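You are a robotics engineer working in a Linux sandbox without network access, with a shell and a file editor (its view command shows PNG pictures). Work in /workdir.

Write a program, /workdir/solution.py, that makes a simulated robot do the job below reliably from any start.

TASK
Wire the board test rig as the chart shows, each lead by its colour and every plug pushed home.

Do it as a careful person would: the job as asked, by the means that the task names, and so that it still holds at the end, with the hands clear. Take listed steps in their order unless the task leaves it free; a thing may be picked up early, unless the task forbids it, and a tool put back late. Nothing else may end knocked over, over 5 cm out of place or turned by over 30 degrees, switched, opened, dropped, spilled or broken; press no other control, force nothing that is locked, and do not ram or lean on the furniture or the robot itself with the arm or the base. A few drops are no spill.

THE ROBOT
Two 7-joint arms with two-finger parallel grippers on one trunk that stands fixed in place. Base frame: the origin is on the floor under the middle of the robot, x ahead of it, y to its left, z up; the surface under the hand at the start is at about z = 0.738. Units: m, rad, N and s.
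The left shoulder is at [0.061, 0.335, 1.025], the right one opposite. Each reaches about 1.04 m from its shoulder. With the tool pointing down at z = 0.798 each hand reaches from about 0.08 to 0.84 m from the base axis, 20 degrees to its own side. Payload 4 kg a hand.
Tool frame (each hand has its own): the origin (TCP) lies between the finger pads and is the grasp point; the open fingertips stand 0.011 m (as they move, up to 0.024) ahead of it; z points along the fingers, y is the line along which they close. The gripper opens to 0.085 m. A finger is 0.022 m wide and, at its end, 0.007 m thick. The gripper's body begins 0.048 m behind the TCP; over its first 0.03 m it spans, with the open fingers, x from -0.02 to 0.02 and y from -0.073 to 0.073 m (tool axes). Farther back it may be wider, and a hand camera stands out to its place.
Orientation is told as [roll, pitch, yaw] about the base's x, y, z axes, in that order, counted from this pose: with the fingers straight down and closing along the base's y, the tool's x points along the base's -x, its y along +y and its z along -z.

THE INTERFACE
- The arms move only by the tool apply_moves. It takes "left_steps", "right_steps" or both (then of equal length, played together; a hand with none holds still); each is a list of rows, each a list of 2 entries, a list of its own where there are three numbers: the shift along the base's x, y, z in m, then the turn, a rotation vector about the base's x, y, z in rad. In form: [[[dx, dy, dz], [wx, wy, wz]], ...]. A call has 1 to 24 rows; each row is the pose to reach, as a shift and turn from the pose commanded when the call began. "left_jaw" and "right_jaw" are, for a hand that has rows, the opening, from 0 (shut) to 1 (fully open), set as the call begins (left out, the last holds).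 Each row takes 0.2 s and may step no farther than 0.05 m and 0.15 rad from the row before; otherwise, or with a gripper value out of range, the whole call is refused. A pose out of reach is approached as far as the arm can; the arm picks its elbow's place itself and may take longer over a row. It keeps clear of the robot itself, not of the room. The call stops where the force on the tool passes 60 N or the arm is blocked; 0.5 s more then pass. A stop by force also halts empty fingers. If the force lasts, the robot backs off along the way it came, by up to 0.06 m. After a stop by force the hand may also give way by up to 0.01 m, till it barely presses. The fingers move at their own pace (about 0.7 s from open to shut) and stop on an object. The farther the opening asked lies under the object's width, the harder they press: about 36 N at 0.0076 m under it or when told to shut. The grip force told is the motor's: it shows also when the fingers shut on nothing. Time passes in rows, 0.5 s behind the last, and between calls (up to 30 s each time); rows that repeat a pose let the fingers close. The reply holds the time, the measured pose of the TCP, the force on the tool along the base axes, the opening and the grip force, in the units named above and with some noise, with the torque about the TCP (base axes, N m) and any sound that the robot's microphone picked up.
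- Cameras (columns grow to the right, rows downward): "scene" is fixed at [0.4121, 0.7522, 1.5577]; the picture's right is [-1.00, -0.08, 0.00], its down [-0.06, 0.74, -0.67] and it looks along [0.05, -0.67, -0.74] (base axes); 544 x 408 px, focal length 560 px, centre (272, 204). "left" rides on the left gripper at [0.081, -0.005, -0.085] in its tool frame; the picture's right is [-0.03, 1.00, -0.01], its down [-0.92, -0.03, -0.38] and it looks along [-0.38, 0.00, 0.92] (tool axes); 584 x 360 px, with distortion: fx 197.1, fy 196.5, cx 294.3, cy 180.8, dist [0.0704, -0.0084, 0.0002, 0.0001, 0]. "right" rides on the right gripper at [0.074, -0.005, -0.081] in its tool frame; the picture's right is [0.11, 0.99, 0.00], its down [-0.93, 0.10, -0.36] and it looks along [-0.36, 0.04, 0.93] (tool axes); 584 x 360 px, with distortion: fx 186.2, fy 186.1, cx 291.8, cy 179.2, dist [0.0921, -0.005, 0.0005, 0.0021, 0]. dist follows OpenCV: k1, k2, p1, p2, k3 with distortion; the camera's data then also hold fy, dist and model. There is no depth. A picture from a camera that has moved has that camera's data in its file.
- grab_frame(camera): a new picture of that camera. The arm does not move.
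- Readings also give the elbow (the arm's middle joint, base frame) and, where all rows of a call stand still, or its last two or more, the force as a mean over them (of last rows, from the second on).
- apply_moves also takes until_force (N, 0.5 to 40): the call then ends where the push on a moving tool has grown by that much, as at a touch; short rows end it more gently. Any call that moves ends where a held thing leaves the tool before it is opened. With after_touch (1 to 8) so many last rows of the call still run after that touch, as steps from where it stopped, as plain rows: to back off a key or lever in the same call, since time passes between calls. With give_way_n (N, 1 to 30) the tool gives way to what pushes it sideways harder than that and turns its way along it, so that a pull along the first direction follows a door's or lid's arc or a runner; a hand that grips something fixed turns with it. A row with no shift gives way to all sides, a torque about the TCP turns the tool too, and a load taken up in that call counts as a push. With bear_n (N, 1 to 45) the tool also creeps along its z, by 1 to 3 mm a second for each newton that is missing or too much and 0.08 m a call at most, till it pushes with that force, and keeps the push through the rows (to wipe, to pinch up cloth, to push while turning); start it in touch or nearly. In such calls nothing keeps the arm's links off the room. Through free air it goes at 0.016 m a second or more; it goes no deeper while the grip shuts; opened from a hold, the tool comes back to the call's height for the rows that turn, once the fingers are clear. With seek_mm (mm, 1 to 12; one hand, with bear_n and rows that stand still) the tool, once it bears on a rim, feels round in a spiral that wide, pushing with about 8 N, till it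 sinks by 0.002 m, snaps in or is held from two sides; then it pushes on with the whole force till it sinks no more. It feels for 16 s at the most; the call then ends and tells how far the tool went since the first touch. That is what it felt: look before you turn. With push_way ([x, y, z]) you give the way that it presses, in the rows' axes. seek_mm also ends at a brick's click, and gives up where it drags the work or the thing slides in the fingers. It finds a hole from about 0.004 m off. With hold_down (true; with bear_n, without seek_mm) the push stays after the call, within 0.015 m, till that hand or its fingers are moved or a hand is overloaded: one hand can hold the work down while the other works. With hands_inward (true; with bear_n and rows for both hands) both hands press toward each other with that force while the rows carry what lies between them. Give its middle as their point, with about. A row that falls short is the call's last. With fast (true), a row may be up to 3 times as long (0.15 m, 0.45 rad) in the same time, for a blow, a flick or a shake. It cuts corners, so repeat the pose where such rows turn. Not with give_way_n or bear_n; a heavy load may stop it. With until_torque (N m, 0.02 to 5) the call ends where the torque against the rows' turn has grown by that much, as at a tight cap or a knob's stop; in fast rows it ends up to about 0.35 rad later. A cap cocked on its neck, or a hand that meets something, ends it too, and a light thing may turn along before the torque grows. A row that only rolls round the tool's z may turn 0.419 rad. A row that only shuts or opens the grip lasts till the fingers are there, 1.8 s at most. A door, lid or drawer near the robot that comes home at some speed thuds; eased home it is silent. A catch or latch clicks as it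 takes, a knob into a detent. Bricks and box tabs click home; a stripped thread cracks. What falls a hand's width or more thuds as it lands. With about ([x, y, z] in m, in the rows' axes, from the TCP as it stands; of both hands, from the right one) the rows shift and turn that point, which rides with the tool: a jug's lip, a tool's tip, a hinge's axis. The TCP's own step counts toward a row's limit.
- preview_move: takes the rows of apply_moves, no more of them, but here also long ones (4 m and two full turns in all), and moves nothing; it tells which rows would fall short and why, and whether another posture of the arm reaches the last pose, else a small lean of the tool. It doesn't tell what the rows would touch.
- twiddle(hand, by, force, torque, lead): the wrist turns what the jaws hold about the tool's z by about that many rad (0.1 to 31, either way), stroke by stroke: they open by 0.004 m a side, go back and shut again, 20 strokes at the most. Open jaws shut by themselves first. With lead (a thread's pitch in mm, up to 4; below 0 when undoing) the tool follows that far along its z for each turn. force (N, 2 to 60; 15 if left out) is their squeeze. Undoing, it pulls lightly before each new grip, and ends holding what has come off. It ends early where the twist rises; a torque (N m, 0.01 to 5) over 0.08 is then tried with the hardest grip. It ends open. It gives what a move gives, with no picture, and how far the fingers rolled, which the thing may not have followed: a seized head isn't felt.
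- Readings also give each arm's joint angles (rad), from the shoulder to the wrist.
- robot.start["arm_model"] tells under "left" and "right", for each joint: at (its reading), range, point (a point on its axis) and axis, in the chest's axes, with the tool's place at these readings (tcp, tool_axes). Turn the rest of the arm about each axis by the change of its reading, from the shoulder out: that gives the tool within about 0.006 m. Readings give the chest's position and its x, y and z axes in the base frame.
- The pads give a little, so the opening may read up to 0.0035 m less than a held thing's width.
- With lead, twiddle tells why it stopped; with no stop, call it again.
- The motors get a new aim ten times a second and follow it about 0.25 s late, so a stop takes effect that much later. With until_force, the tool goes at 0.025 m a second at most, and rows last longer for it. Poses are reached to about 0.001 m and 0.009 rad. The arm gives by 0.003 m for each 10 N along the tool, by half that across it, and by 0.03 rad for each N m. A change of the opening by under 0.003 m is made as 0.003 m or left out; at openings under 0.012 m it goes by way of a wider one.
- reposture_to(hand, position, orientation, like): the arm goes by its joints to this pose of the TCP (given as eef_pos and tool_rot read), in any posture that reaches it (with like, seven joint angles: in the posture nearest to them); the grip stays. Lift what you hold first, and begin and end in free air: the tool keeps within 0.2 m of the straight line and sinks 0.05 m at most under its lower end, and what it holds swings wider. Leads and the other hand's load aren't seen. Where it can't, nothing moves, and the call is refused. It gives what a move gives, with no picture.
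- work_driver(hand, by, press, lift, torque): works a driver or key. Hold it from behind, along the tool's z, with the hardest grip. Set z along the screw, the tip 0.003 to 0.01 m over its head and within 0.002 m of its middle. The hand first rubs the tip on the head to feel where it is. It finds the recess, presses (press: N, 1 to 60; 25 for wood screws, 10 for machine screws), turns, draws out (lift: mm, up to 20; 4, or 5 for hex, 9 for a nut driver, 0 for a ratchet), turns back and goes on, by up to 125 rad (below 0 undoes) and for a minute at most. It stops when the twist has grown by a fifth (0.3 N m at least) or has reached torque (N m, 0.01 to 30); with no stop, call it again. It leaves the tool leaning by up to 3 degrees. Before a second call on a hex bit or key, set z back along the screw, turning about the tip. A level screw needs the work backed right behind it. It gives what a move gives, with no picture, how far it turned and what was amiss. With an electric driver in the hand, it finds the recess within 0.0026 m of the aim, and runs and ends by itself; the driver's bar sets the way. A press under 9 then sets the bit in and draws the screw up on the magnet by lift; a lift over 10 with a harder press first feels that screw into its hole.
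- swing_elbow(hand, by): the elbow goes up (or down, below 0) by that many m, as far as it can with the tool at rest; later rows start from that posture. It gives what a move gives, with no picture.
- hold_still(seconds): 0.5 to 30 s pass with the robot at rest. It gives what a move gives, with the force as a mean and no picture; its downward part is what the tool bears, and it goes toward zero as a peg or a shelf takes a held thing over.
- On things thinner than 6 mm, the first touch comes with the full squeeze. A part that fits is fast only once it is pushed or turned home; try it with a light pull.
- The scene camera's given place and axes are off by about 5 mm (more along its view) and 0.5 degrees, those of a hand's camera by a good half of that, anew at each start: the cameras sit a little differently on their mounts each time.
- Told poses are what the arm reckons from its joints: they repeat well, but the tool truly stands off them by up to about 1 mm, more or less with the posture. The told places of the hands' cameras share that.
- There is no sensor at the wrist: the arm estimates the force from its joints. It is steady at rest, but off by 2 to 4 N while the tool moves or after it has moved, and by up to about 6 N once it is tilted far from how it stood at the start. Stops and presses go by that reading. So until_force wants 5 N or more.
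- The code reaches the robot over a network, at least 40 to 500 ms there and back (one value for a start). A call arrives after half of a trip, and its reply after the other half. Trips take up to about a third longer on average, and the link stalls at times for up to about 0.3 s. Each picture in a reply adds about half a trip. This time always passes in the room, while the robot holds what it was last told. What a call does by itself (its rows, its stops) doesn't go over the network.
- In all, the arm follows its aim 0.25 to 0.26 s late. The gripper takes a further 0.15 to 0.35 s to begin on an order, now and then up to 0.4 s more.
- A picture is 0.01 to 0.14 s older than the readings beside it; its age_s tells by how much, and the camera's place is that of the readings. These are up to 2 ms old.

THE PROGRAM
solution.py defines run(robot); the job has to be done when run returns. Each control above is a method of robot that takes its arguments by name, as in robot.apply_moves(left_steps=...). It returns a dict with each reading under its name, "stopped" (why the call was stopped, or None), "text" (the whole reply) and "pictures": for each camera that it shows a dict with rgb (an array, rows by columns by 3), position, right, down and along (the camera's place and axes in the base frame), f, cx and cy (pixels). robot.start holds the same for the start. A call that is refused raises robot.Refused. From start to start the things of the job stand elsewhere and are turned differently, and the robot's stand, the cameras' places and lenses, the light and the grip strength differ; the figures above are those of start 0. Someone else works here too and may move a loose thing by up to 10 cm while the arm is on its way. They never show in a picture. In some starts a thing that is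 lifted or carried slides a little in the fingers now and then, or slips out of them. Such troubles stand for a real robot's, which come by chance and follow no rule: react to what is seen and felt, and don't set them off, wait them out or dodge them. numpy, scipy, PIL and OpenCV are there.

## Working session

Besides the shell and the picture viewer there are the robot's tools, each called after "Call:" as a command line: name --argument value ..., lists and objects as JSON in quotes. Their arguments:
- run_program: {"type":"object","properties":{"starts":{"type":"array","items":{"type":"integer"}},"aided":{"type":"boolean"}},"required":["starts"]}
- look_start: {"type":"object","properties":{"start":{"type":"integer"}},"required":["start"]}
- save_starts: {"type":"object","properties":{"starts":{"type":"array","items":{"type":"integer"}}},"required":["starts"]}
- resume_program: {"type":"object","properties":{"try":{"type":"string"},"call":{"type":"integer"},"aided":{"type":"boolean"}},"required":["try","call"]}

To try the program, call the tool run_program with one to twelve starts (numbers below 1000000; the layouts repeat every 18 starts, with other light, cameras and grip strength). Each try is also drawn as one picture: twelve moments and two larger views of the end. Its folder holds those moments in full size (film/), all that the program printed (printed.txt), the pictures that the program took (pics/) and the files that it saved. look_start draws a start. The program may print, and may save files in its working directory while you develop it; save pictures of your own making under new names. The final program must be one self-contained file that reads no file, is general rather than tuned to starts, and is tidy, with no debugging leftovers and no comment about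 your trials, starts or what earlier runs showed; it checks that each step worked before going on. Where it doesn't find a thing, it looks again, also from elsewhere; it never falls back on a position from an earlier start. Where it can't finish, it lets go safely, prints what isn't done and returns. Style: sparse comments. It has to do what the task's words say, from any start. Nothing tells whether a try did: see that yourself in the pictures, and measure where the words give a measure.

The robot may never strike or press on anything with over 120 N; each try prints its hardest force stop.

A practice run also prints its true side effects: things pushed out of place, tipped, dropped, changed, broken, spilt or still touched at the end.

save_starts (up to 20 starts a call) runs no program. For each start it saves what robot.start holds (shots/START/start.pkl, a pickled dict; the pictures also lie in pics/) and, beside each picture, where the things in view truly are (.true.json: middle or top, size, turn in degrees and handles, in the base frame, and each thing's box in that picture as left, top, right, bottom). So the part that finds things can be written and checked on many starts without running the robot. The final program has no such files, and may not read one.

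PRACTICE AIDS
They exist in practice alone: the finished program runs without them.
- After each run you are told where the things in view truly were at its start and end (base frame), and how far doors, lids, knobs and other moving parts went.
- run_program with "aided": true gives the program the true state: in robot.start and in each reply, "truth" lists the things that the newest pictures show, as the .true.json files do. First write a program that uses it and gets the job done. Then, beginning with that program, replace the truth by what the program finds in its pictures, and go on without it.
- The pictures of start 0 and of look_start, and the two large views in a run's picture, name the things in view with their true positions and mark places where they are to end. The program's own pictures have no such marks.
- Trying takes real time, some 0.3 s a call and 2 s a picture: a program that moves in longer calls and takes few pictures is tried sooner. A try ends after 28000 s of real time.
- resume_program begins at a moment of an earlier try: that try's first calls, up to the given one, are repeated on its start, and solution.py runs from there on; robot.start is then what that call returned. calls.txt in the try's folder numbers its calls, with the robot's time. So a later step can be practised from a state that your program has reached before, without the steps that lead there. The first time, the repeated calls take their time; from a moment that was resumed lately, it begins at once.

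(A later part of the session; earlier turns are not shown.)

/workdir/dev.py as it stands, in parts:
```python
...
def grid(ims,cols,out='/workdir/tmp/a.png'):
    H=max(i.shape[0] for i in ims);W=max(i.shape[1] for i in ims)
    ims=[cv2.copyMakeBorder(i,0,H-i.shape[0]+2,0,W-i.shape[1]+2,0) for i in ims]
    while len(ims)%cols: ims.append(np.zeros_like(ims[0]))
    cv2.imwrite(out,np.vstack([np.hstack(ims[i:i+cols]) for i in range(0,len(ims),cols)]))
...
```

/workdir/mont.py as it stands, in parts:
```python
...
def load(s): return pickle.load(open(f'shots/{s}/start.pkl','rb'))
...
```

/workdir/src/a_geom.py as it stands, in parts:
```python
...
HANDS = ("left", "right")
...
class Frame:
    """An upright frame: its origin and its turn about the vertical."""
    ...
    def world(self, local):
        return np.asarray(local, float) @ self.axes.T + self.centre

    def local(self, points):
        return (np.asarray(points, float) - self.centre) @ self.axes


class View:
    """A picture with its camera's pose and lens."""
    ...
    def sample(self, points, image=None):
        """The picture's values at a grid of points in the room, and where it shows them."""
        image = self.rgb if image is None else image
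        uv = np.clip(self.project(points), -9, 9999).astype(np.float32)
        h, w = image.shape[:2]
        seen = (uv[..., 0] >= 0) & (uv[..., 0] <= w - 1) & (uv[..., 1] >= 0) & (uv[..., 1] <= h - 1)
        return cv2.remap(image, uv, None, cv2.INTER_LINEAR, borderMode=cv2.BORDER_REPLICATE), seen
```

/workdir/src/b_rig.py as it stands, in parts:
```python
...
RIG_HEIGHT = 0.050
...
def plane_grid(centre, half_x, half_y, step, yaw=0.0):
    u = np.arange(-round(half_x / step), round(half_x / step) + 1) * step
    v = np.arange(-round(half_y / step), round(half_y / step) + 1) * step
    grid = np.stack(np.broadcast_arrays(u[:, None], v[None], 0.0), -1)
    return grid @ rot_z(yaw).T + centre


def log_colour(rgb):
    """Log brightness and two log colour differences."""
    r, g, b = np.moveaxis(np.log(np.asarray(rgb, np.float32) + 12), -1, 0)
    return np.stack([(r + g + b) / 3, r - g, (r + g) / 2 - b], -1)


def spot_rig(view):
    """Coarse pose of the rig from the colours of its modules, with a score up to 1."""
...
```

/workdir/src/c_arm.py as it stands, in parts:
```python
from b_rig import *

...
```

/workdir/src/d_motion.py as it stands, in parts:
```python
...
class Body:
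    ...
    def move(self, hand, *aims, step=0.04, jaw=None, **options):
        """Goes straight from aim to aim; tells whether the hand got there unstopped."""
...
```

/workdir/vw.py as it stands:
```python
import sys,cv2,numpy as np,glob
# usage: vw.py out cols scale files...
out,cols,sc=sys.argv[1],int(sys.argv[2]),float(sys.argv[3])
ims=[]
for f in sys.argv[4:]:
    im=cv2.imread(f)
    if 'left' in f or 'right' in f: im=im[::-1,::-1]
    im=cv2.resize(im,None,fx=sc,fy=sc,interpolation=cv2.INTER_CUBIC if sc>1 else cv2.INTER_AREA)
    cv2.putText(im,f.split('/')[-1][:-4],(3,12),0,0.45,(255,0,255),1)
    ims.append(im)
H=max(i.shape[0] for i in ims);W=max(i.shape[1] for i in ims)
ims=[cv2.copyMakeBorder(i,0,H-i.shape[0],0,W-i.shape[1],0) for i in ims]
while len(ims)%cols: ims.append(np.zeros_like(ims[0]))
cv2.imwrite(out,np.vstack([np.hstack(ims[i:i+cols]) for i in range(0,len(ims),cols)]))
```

Call:
run_program --starts '[0]' --aided true

```text
start 0: the program ran to its end; ended at 110 s after 48 calls; force stops 0; side effects: rig white lead a is still touched; rig white lead is still touched; picture: runs/018_start0/film.png
truly, at the start (base frame, m): grey test lead middle [0.74, 0.143, 0.74]; grey barrel plug middle [0.714, 0.243, 0.743], turned 8.0 degrees; grey barrel plug middle [0.756, 0.246, 0.743], turned -24.0 degrees; red test lead middle [0.442, 0.235, 0.74]; red banana plug middle [0.465, 0.342, 0.743], turned -21.0 degrees; red banana plug middle [0.503, 0.327, 0.743], turned 159.0 degrees; yellow test lead middle [0.542, 0.289, 0.74]; yellow banana plug middle [0.638, 0.359, 0.743], turned 102.0 degrees; yellow banana plug middle [0.631, 0.317, 0.742], turned -90.0 degrees; black test lead middle [0.407, -0.288, 0.74]; black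 banana plug middle [0.517, -0.289, 0.743], turned -104.0 degrees; black banana plug middle [0.506, -0.328, 0.743], turned 76.0 degrees; blue test lead middle [0.412, -0.465, 0.744]; blue banana plug middle [0.486, -0.409, 0.743], turned -60.0 degrees; blue banana plug middle [0.541, -0.472, 0.743], turned 140.0 degrees; green test lead middle [0.319, -0.481, 0.74]
truly, at the end (base frame, m): grey test lead middle [0.74, 0.143, 0.74]; grey barrel plug middle [0.714, 0.243, 0.743], turned 8.0 degrees; grey barrel plug middle [0.756, 0.246, 0.743], turned -24.0 degrees; red test lead middle [0.441, 0.235, 0.74]; red banana plug middle [0.465, 0.342, 0.743], turned -21.0 degrees; red banana plug middle [0.502, 0.327, 0.743], turned 159.0 degrees; yellow test lead middle [0.542, 0.289, 0.74]; yellow banana plug middle [0.638, 0.359, 0.743], turned -77.0 degrees; yellow banana plug middle [0.631, 0.317, 0.743], turned -86.0 degrees; black test lead middle [0.406, -0.286, 0.74]; blue test lead middle [0.42, -0.44, 0.743]; green test lead middle [0.319, -0.481, 0.74]; green banana plug middle [0.413, -0.412, 0.743], turned -84.0 degrees; white test lead middle [0.464, 0.225, 0.793]; white wide plug middle [0.49, 0.145, 0.815], turned 84.0 degrees; white slim plug middle [0.516, 0.329, 0.742], turned 155.0 degrees
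[(np.float64(1.31), np.int64(0), False), (np.float64(1.33), np.int64(1), True), (np.float64(1.59), np.int64(1), True)]
7 grip [ 0.5839 -0.3408  0.7627] e [ 0.1 -0.2  0.1] p-0.1 F [0.5, 1.4, 1.7] w 0.0088
9 meet [ 0.4696 -0.1337  1.1795] e [-0.4  0.2 -0.1] p-45.1 F [-0.6, -2.2, -0.1] w 0.0092
14 near [ 0.4693 -0.0819  1.208 ] e [-0.7  0.1  0. ] p45.1 F [0.7, 2.0, 0.9] w 0.0304
15 at [ 0.47   -0.0962  1.1941] e [ 0.  -0.   0.3] p45.1 F [1.0, 1.0, 0.7] w 0.0304
18 take [ 0.4699 -0.0961  1.1939] e [-0.1  0.1  0.1] p45.1 F [-0.2, 1.5, 0.5] w 0.0088
18 giver [ 0.4701 -0.134   1.1794] e [ 0.1 -0.1 -0.2] p-45.1 F [-0.5, -0.2, 0.0] w 0.0092
19 free [ 0.47   -0.0961  1.1939] e [0.  0.1 0.1] p45.1 F [-0.1, 1.3, 0.5] w 0.0088
20 away [ 0.4699 -0.0961  1.1939] e [-0.1  0.1  0.1] p45.1 F [0.3, 1.4, 0.4] w 0.0088
30 hover [0.4886 0.1453 0.8328] e [-0.5 -0.2 -0.1] p0.0 F [0.4, 0.6, 1.1] w 0.0088
[0.4891 0.1455 0.7882]
32 seek [0.49   0.1449 0.8263] e [ 0.9 -0.6 -6.6] p-0.5 F [-2.4, 4.1, 4.6] w 0.0088 the left tool went since the first touch: [0.0007, -0.0002, -0.0021]
18.1
34 pull [0.4914 0.142  0.8448] e [ 2.3 -3.5 -8.1] p0.0 F [0.8, 0.4, -1.1] w 0.0088
37 hover [0.4912 0.1423 0.8307] e [ 2.1 -3.2 -2.2] p-0.3 F [-2.4, 1.6, 14.3] w 0.0092
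[0.4891 0.1455 0.7882]
39 seek [0.4883 0.1461 0.8219] e [0. 0. 0.] p-0.2 F [0.0, 1.0, 2.3] w 0.0088 the left tool went since the first touch: [-0.003, 0.0036, -0.0088] heard: snap stopped in row 3 (left hand): it sank and bears again, or is held from two sides; the comm
8.600000000000009
41 pull [0.4884 0.1453 0.8415] e [ 0.1 -0.8 -0.4] p-0.2 F [1.4, 1.1, -1.4] w 0.0088 heard: pop
44 hover [0.4891 0.1457 0.8322] e [-0.   0.2 -0.7] p-0.1 F [1.0, 1.2, 0.0] w 0.0092
[0.4891 0.1455 0.7882]
46 seek [0.4897 0.1451 0.8218] e [0. 0. 0.] p0.2 F [0.6, -0.1, -0.3] w 0.0092 the left tool went since the first touch: [0.0003, -0.0001, -0.0063] heard: snap stopped in row 3 (left hand): it sank and bears again, or is held from two sides; the comm
4.799999999999997
48 pull [0.4902 0.1449 0.8414] e [ 0.5 -0.2 -0.4] p0.1 F [-0.3, 0.4, -1.3] w 0.0088 heard: pop
```

```bash
cd /workdir; head -8 runs/018_start0/printed.txt;  python3 vw.py tmp/a.png 4 0.85 $(ls runs/018_start0/pics/*.png | grep -v 000_)
```

```text
[(np.float64(1.31), np.int64(0), False), (np.float64(1.33), np.int64(1), True), (np.float64(1.59), np.int64(1), True)]
7 grip [ 0.5839 -0.3408  0.7627] e [ 0.1 -0.2  0.1] p-0.1 F [0.5, 1.4, 1.7] w 0.0088
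9 meet [ 0.4696 -0.1337  1.1795] e [-0.4  0.2 -0.1] p-45.1 F [-0.6, -2.2, -0.1] w 0.0092
14 near [ 0.4693 -0.0819  1.208 ] e [-0.7  0.1  0. ] p45.1 F [0.7, 2.0, 0.9] w 0.0304
15 at [ 0.47   -0.0962  1.1941] e [ 0.  -0.   0.3] p45.1 F [1.0, 1.0, 0.7] w 0.0304
18 take [ 0.4699 -0.0961  1.1939] e [-0.1  0.1  0.1] p45.1 F [-0.2, 1.5, 0.5] w 0.0088
18 giver [ 0.4701 -0.134   1.1794] e [ 0.1 -0.1 -0.2] p-45.1 F [-0.5, -0.2, 0.0] w 0.0092
19 free [ 0.47   -0.0961  1.1939] e [0.  0.1 0.1] p45.1 F [-0.1, 1.3, 0.5] w 0.0088
```

View /workdir/tmp/a.png

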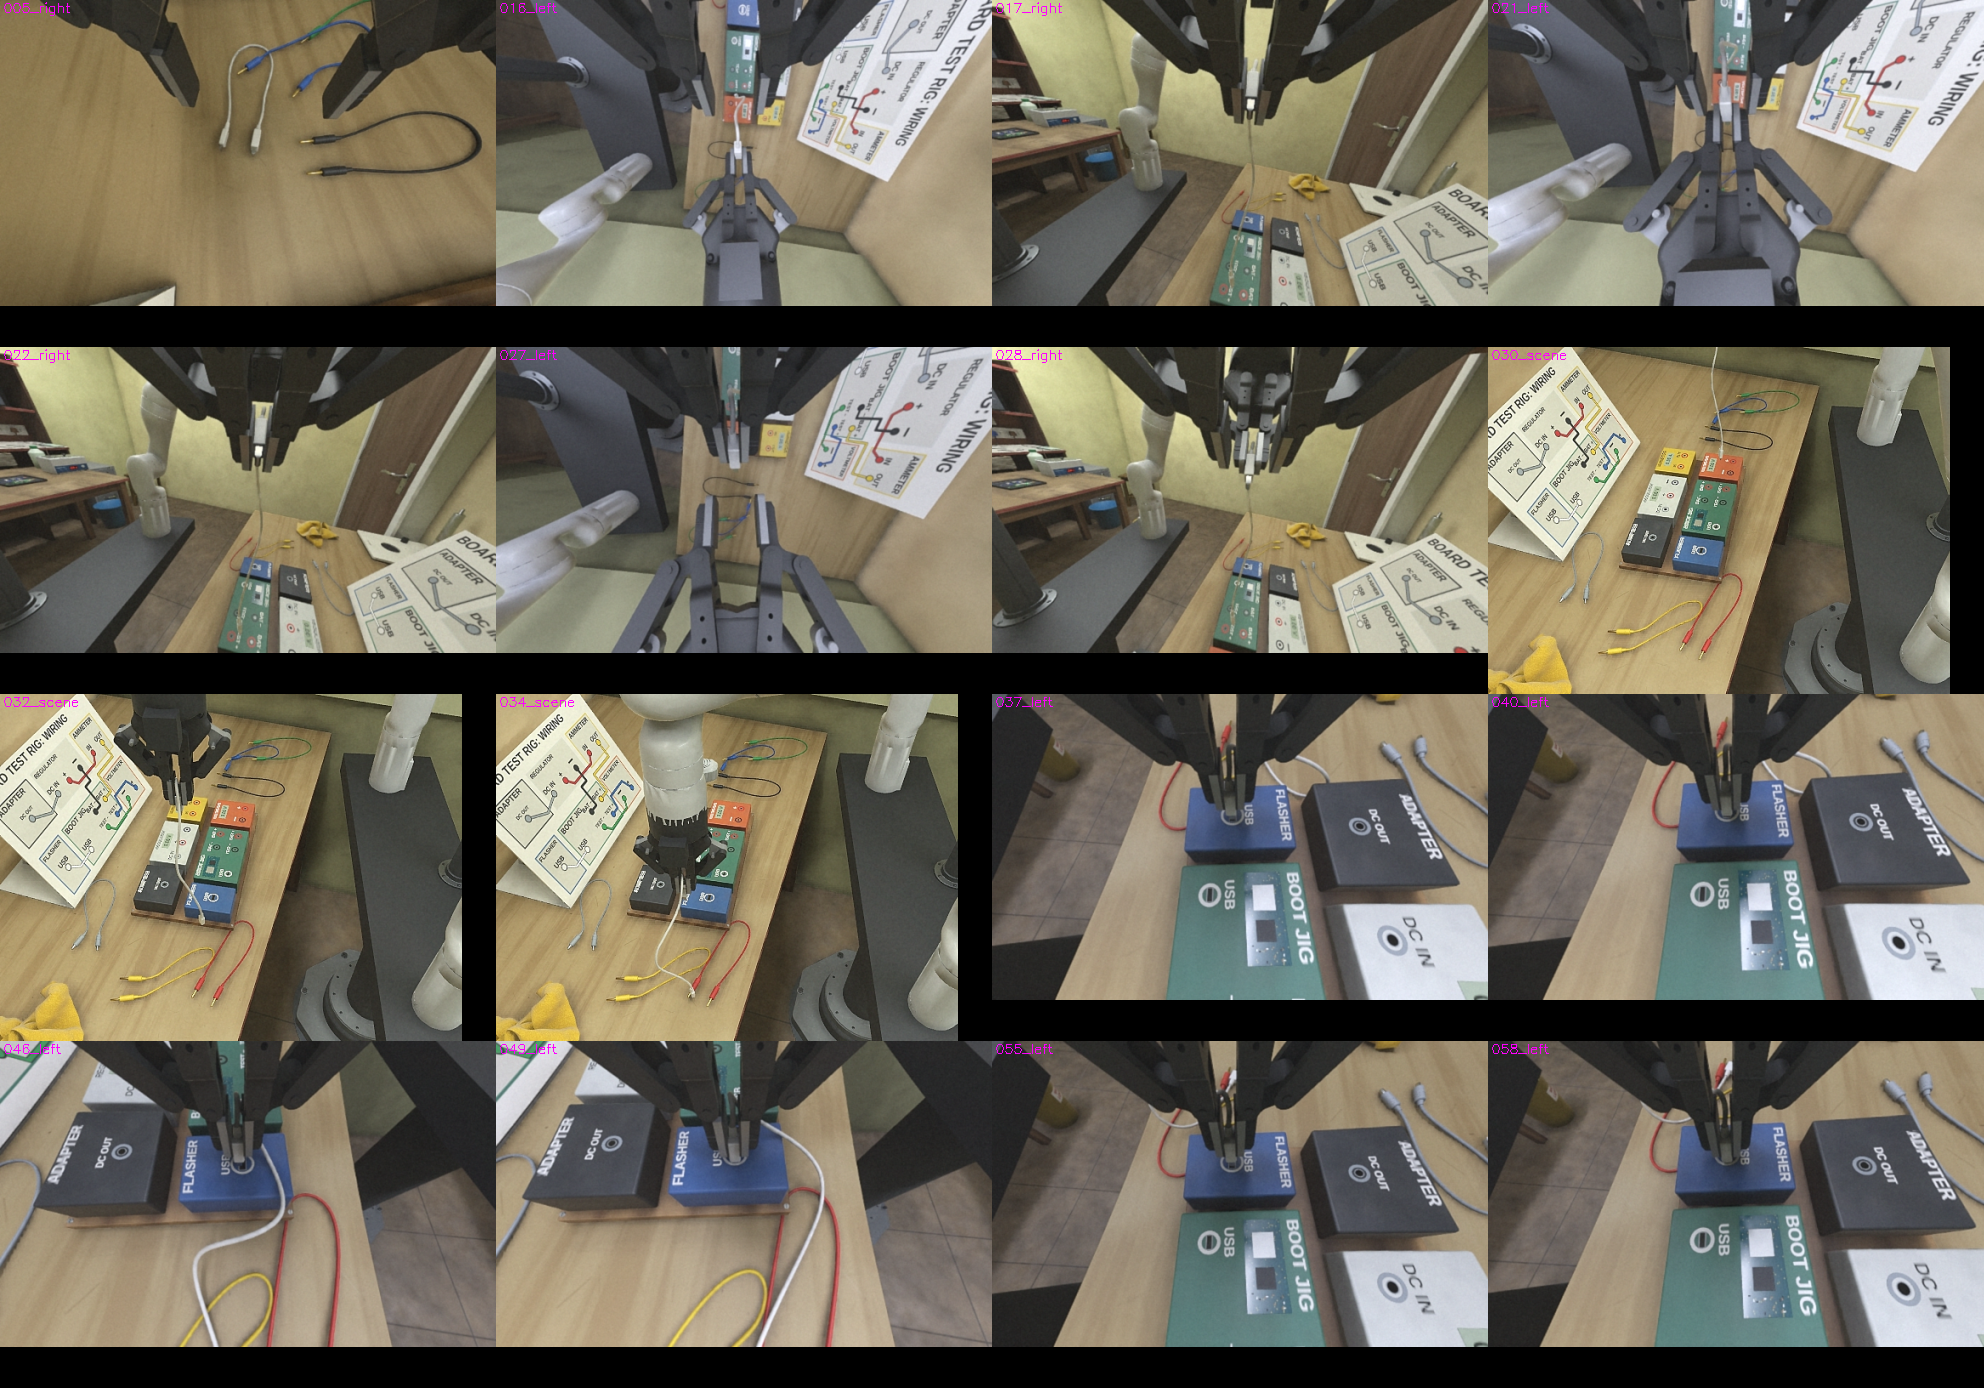

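```bash
cd /workdir
python3 vw.py tmp/a.png 4 0.8 shots/{1,3,5,8,9,14,16,17}/pics/000_{left,right}.png
```

```text
(no output)
```

View /workdir/tmp/a.png

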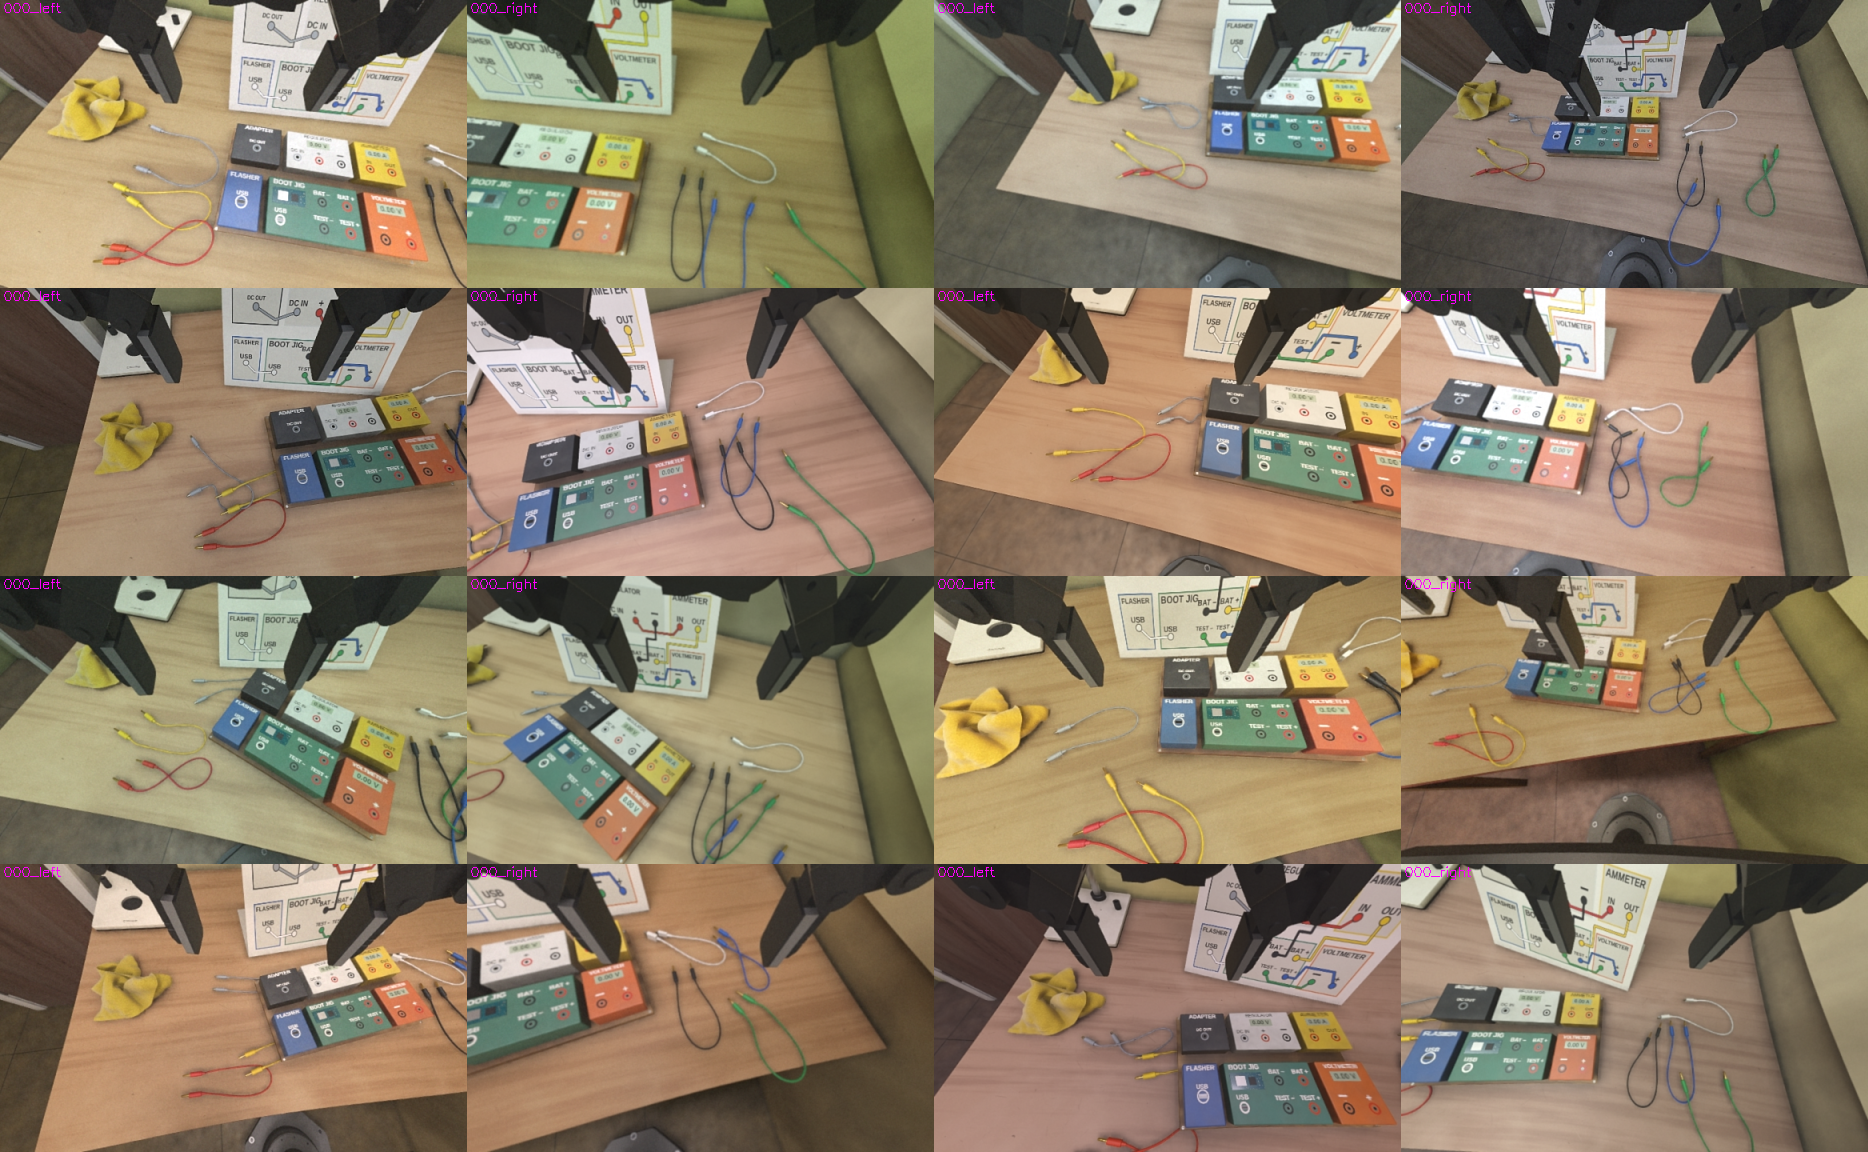

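Call:
save_starts --starts '[18,19,20,21,22,23,24,25,26,27,28,29,30,31,32,33,34,35,36,900000]'

```text
shots/18: start.pkl, pics/000_scene.true.json, pics/000_right.true.json, pics/000_left.true.json
shots/19: start.pkl, pics/000_scene.true.json, pics/000_right.true.json, pics/000_left.true.json
shots/20: start.pkl, pics/000_scene.true.json, pics/000_right.true.json, pics/000_left.true.json
shots/21: start.pkl, pics/000_scene.true.json, pics/000_right.true.json, pics/000_left.true.json
shots/22: start.pkl, pics/000_scene.true.json, pics/000_right.true.json, pics/000_left.true.json
shots/23: start.pkl, pics/000_scene.true.json, pics/000_right.true.json, pics/000_left.true.json
shots/24: start.pkl, pics/000_scene.true.json, pics/000_right.true.json, pics/000_left.true.json
shots/25: start.pkl, pics/000_scene.true.json, pics/000_right.true.json, pics/000_left.true.json
shots/26: start.pkl, pics/000_scene.true.json, pics/000_right.true.json, pics/000_left.true.json
shots/27: start.pkl, pics/000_scene.true.json, pics/000_right.true.json, pics/000_left.true.json
shots/28: start.pkl, pics/000_scene.true.json, pics/000_right.true.json, pics/000_left.true.json
shots/29: start.pkl, pics/000_scene.true.json, pics/000_right.true.json, pics/000_left.true.json
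shots/30: start.pkl, pics/000_scene.true.json, pics/000_right.true.json, pics/000_left.true.json
shots/31: start.pkl, pics/000_scene.true.json, pics/000_right.true.json, pics/000_left.true.json
shots/32: start.pkl, pics/000_scene.true.json, pics/000_right.true.json, pics/000_left.true.json
shots/33: start.pkl, pics/000_scene.true.json, pics/000_right.true.json, pics/000_left.true.json
shots/34: start.pkl, pics/000_scene.true.json, pics/000_right.true.json, pics/000_left.true.json
shots/35: start.pkl, pics/000_scene.true.json, pics/000_right.true.json, pics/000_left.true.json
shots/36: start.pkl, pics/000_scene.true.json, pics/000_right.true.json, pics/000_left.true.json
shots/900000: start.pkl, pics/000_scene.true.json, pics/000_right.true.json, pics/000_left.true.json
```

```bash
cd /workdir; cat >> dev.py <<'E'
def start(s):
    st=pickle.load(open(f'/workdir/shots/{s}/start.pkl','rb')); return st,{c:View(p) for c,p in st['pictures'].items()}
def top(im): return np.ascontiguousarray(im[::-1,::-1,::-1] if im.ndim==3 else im[::-1,::-1])
E
cat > t8.py <<'E'
from dev import *
ims=[]
for s in (0,18,36,900000,16,34,8,26,5,23,14,32):
    st,V=start(s); G=plane_grid(np.array([0.55,0,0.74]),0.4,0.8,0.0025)
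    a,sa=V['left'].sample(G); b,sb=V['right'].sample(G)
    im=top(np.where(((G[...,1]>0)&sa)[...,None],a,b*sb[...,None])); cv2.putText(im,str(s),(3,14),0,0.5,(255,0,255)); ims.append(im)
grid(ims,2)
E
python3 t8.py
```

```text
(no output)
```

View /workdir/tmp/a.png

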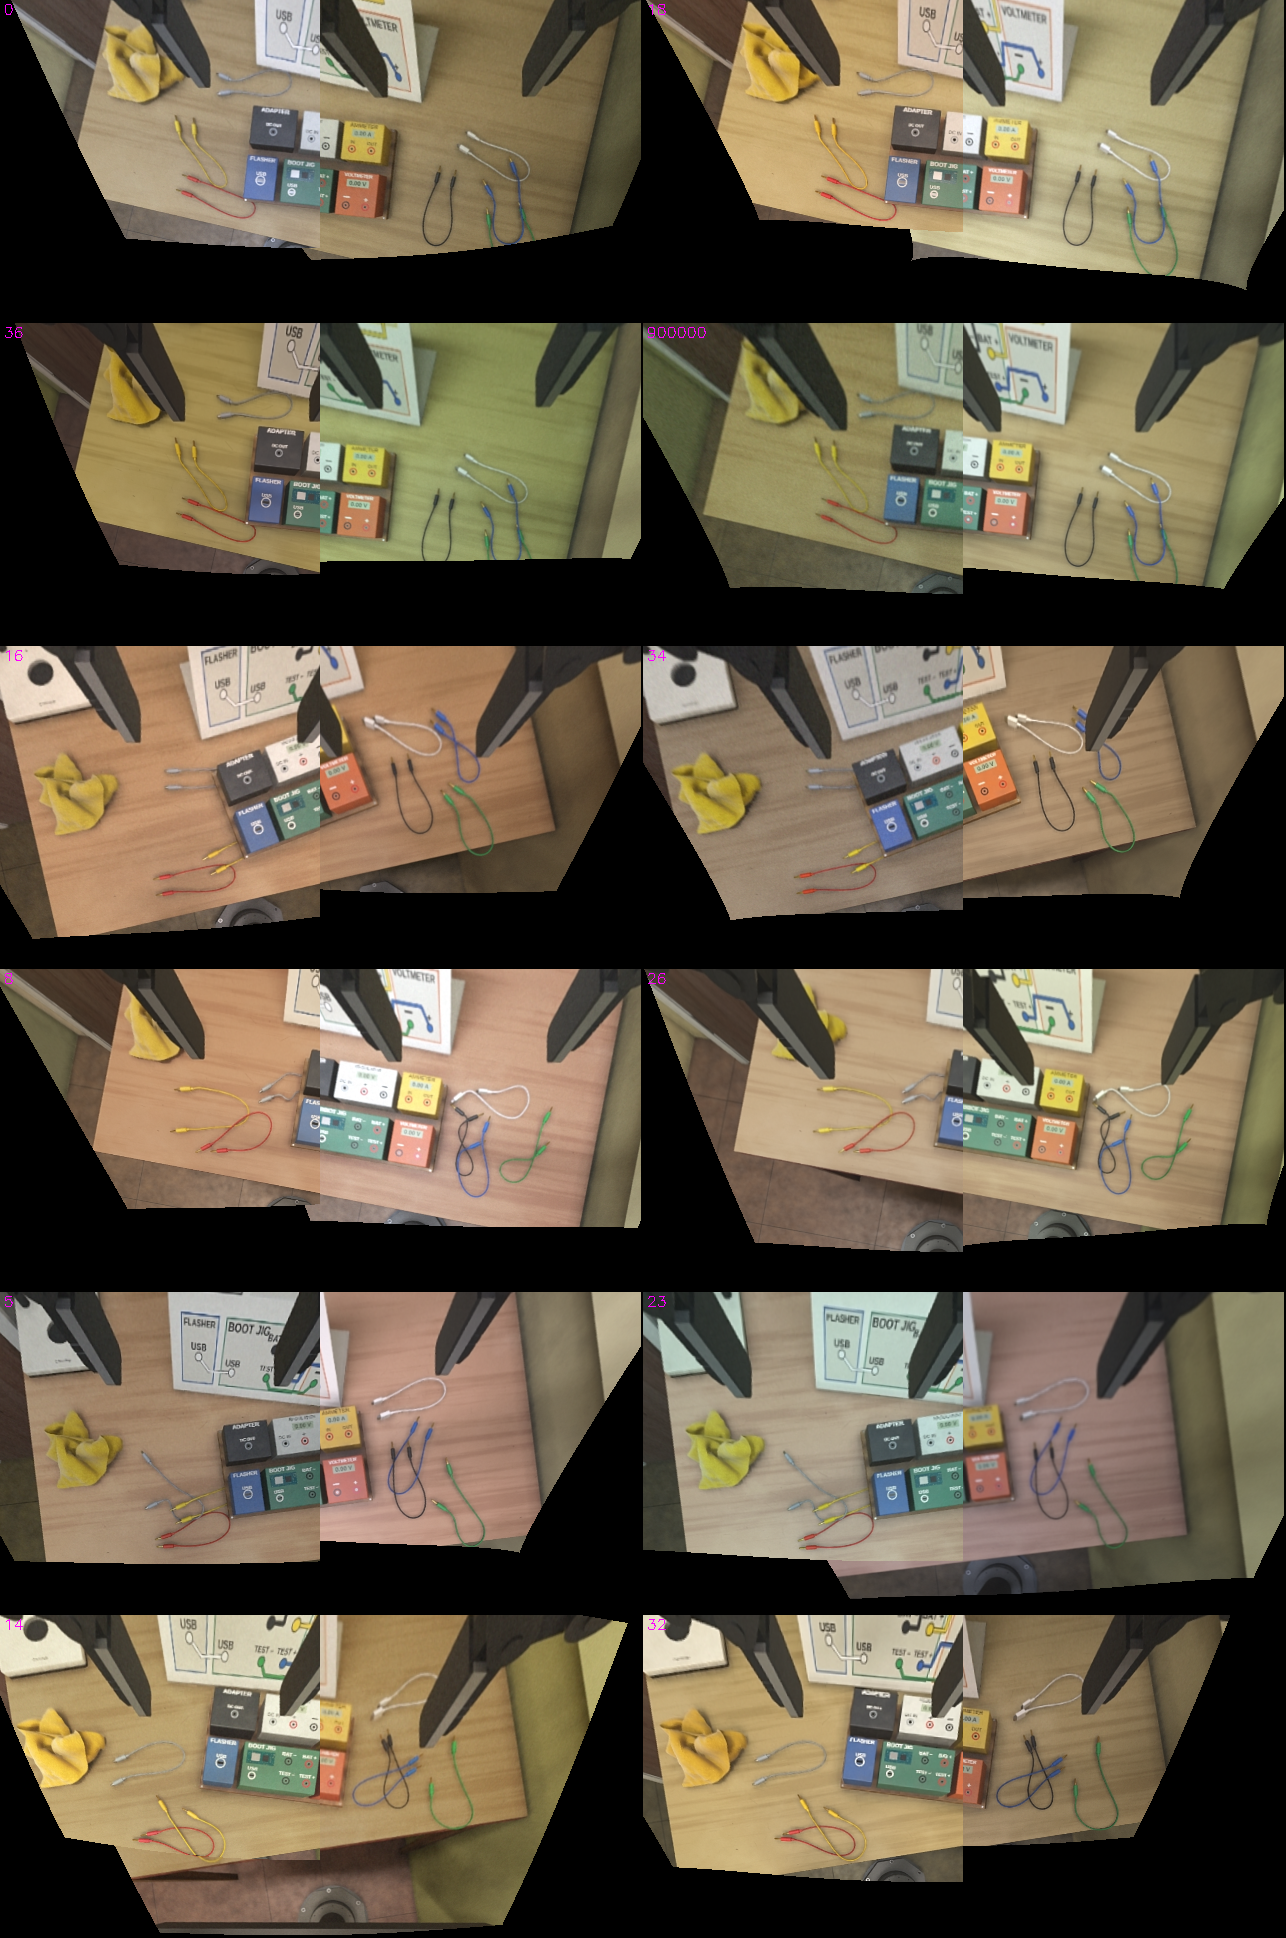

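```bash
cd /workdir
git init -q . 2>/dev/null; printf 'runs\nshots\ntmp\npics\nstart0\n__pycache__\n*.pkl\n' > .gitignore; git add -A >/dev/null; git commit -qm "state" 2>&1 | tail -1
cat > src/b_room.py <<'E'
from b_rig import *

BENCH_DEPTH, BENCH_WIDTH = 0.79, 1.24
CHART_WIDTH, CHART_LENGTH, CHART_LEAN = 0.42, 0.30, np.radians(28)


def wood_colour(view, rig):
    """The bench top's colour in a picture, from the ground round the rig."""
    grid = plane_grid(rig.world([0, 0, -RIG_HEIGHT]), 0.14, 0.36, 0.008, rig.yaw)
    rgb, seen = view.sample(grid)
    seen &= np.abs(rig.local(grid)[..., 1]) > 0.2
    return np.median(rgb[seen], 0) if seen.any() else np.zeros(3)


def find_bench(views, rig):
    """The frame at the bench's near right corner, from the edges of its top."""
    step, best = 0.006, (0.0, None)
    depth, width = round(BENCH_DEPTH / step), round(BENCH_WIDTH / step)
    images = [log_colour(cv2.blur(view.rgb, (3, 3))) - log_colour(wood_colour(view, rig)) for view in views]
    for yaw in np.radians(np.arange(-36, 37, 1.0)):
        grid = plane_grid(rig.world([0, 0, -RIG_HEIGHT]), 0.7, 1.0, step, yaw)
        edges = np.zeros((2, 2) + grid.shape[:2], np.float32)
        for view, image in zip(views, images):
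            colour, seen = view.sample(grid, image)
            wooden = np.exp(-(colour ** 2) @ np.float32([2, 20, 20]))
            for axis in (0, 1):
                jump = np.sqrt((np.roll(colour, 1, axis) - np.roll(colour, -1, axis)) ** 2 @ np.float32([1, 4, 4]))
                for end, inward in enumerate((-3, 3)):
                    edges[axis, end] += np.clip(jump - 0.06, 0, 0.2) * seen * np.roll(wooden, inward, axis)
        rows, columns = edges[0].cumsum(2), edges[1].cumsum(1)
        rows, columns = rows[:, :, width:] - rows[:, :, :-width], columns[:, depth:] - columns[:, :-depth]
        score = rows[0, :-depth] + 0.5 * rows[1, depth:] + columns[0, :, :-width] + columns[1, :, width:]
        at = np.unravel_index(score.argmax(), score.shape)
        if score[at] > best[0]:
            best = (score[at], Frame(*grid[at], yaw))
    return best[1]
E
sed -i 's/^from b_rig import/from b_room import/' src/c_arm.py; sed -i '/^CHART_WIDTH/d' src/d_motion.py
cat > t8.py <<'E'
from dev import *
ims=[]; out={}
for s in list(range(37))+[900000]:
    st,V=start(s); sc,rig=max((spot_rig(V[h]) for h in HANDS),key=lambda t:t[0])
    t=time.time(); B=find_bench(list(V.values()),rig); out[s]=(rig,B)
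    print(s,round(sc,2),B.centre[:2],round(np.degrees(B.yaw)),'rig in bench',B.local(rig.centre)[:2],round(np.degrees(rig.yaw-B.yaw)),round(time.time()-t,1))
    G=plane_grid(B.world([0.39,0.62,0]),0.45,0.68,0.004,B.yaw)
    a,sa=V['left'].sample(G); b,sb=V['right'].sample(G)
    im=top(np.where(((G[...,1]>0)&sa)[...,None],a,b*sb[...,None])); cv2.putText(im,str(s),(3,14),0,0.5,(255,0,255)); ims.append(im)
grid(ims[:18],5); pickle.dump(out,open('rooms.pkl','wb'))
E
python3 t8.py
```

```text
bash: line 110: git: command not found
0 0.87 [ 0.1949 -0.5673] -13 rig in bench [0.204 0.63 ] 6 1.3
1 0.87 [ 0.197  -0.5068] -7 rig in bench [0.234 0.6  ] 0 1.3
2 0.86 [ 0.418  -0.6163] 8 rig in bench [0.258 0.63 ] -9 1.2
3 0.86 [ 0.234 -0.523] -11 rig in bench [0.282 0.612] 6 1.2
4 0.87 [ 0.2179 -0.5458] -4 rig in bench [0.228 0.66 ] 21 1.1
5 0.86 [ 0.3494 -0.5567] 7 rig in bench [0.24 0.6 ] 2 1.2
6 0.83 [ 0.2549 -0.5733] 2 rig in bench [0.234 0.6  ] -17 1.4
7 0.86 [ 0.3256 -0.5078] 7 rig in bench [0.216 0.636] -22 1.2
8 0.84 [ 0.2612 -0.6386] -11 rig in bench [0.216 0.576] 2 1.3
9 0.88 [ 0.1551 -0.5999] -14 rig in bench [0.216 0.6  ] -23 1.2
10 0.83 [ 0.3427 -0.5102] 7 rig in bench [0.24 0.57] -8 1.3
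11 0.84 [ 0.1743 -0.5701] -7 rig in bench [0.204 0.654] -14 1.4
12 0.87 [ 0.1757 -0.5776] -7 rig in bench [0.222 0.618] -10 1.5
13 0.85 [ 0.2773 -0.4876] 0 rig in bench [0.246 0.588] 1 1.5
14 0.82 [ 0.4504 -0.5261] 9 rig in bench [0.246 0.606] -18 1.4
15 0.86 [ 0.2011 -0.573 ] -12 rig in bench [0.246 0.624] 17 1.3
16 0.83 [ 0.4968 -0.6015] 13 rig in bench [0.234 0.624] 8 1.3
17 0.85 [ 0.1834 -0.5235] -3 rig in bench [0.222 0.648] 6 1.4
18 0.86 [ 0.185  -0.5835] -13 rig in bench [0.21  0.648] 6 1.2
19 0.88 [ 0.1844 -0.5202] -8 rig in bench [0.234 0.624] 1 1.3
20 0.88 [ 0.4246 -0.6279] 9 rig in bench [0.27  0.642] -10 1.2
21 0.88 [ 0.2419 -0.5706] -10 rig in bench [0.282 0.648] 5 1.3
22 0.88 [ 0.2251 -0.5381] -4 rig in bench [0.222 0.636] 21 1.2
23 0.87 [ 0.3419 -0.5532] 6 rig in bench [0.234 0.594] 1 1.2
24 0.88 [ 0.2898 -0.5692] 3 rig in bench [0.222 0.6  ] -18 1.5
25 0.83 [ 0.3329 -0.6537] 6 rig in bench [0.21  0.792] -21 1.3
26 0.84 [ 0.2773 -0.6455] -10 rig in bench [0.204 0.576] 1 1.3
27 0.88 [ 0.1578 -0.5868] -14 rig in bench [0.216 0.594] -21 1.2
28 0.85 [ 0.3724 -0.5067] 7 rig in bench [0.204 0.576] -10 1.3
29 0.88 [ 0.1782 -0.573 ] -6 rig in bench [0.21  0.648] -15 1.2
30 0.88 [ 0.1966 -0.5876] -6 rig in bench [0.21  0.618] -13 1.3
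31 0.84 [ 0.2928 -0.5047] 1 rig in bench [0.246 0.606] 0 1.3
32 0.84 [ 0.449  -0.5221] 9 rig in bench [0.24  0.612] -16 1.3
33 0.86 [ 0.1985 -0.5722] -12 rig in bench [0.252 0.63 ] 17 1.2
34 0.8 [ 0.487  -0.5671] 13 rig in bench [0.24  0.594] 8 1.3
35 0.57 [ 0.1802 -0.5279] -3 rig in bench [0.24  0.606] 18 1.2
36 0.87 [ 0.1935 -0.5731] -13 rig in bench [0.204 0.636] 6 1.2
900000 0.87 [ 0.1935 -0.5731] -13 rig in bench [0.204 0.636] 6 1.2bash: git: command not found
```

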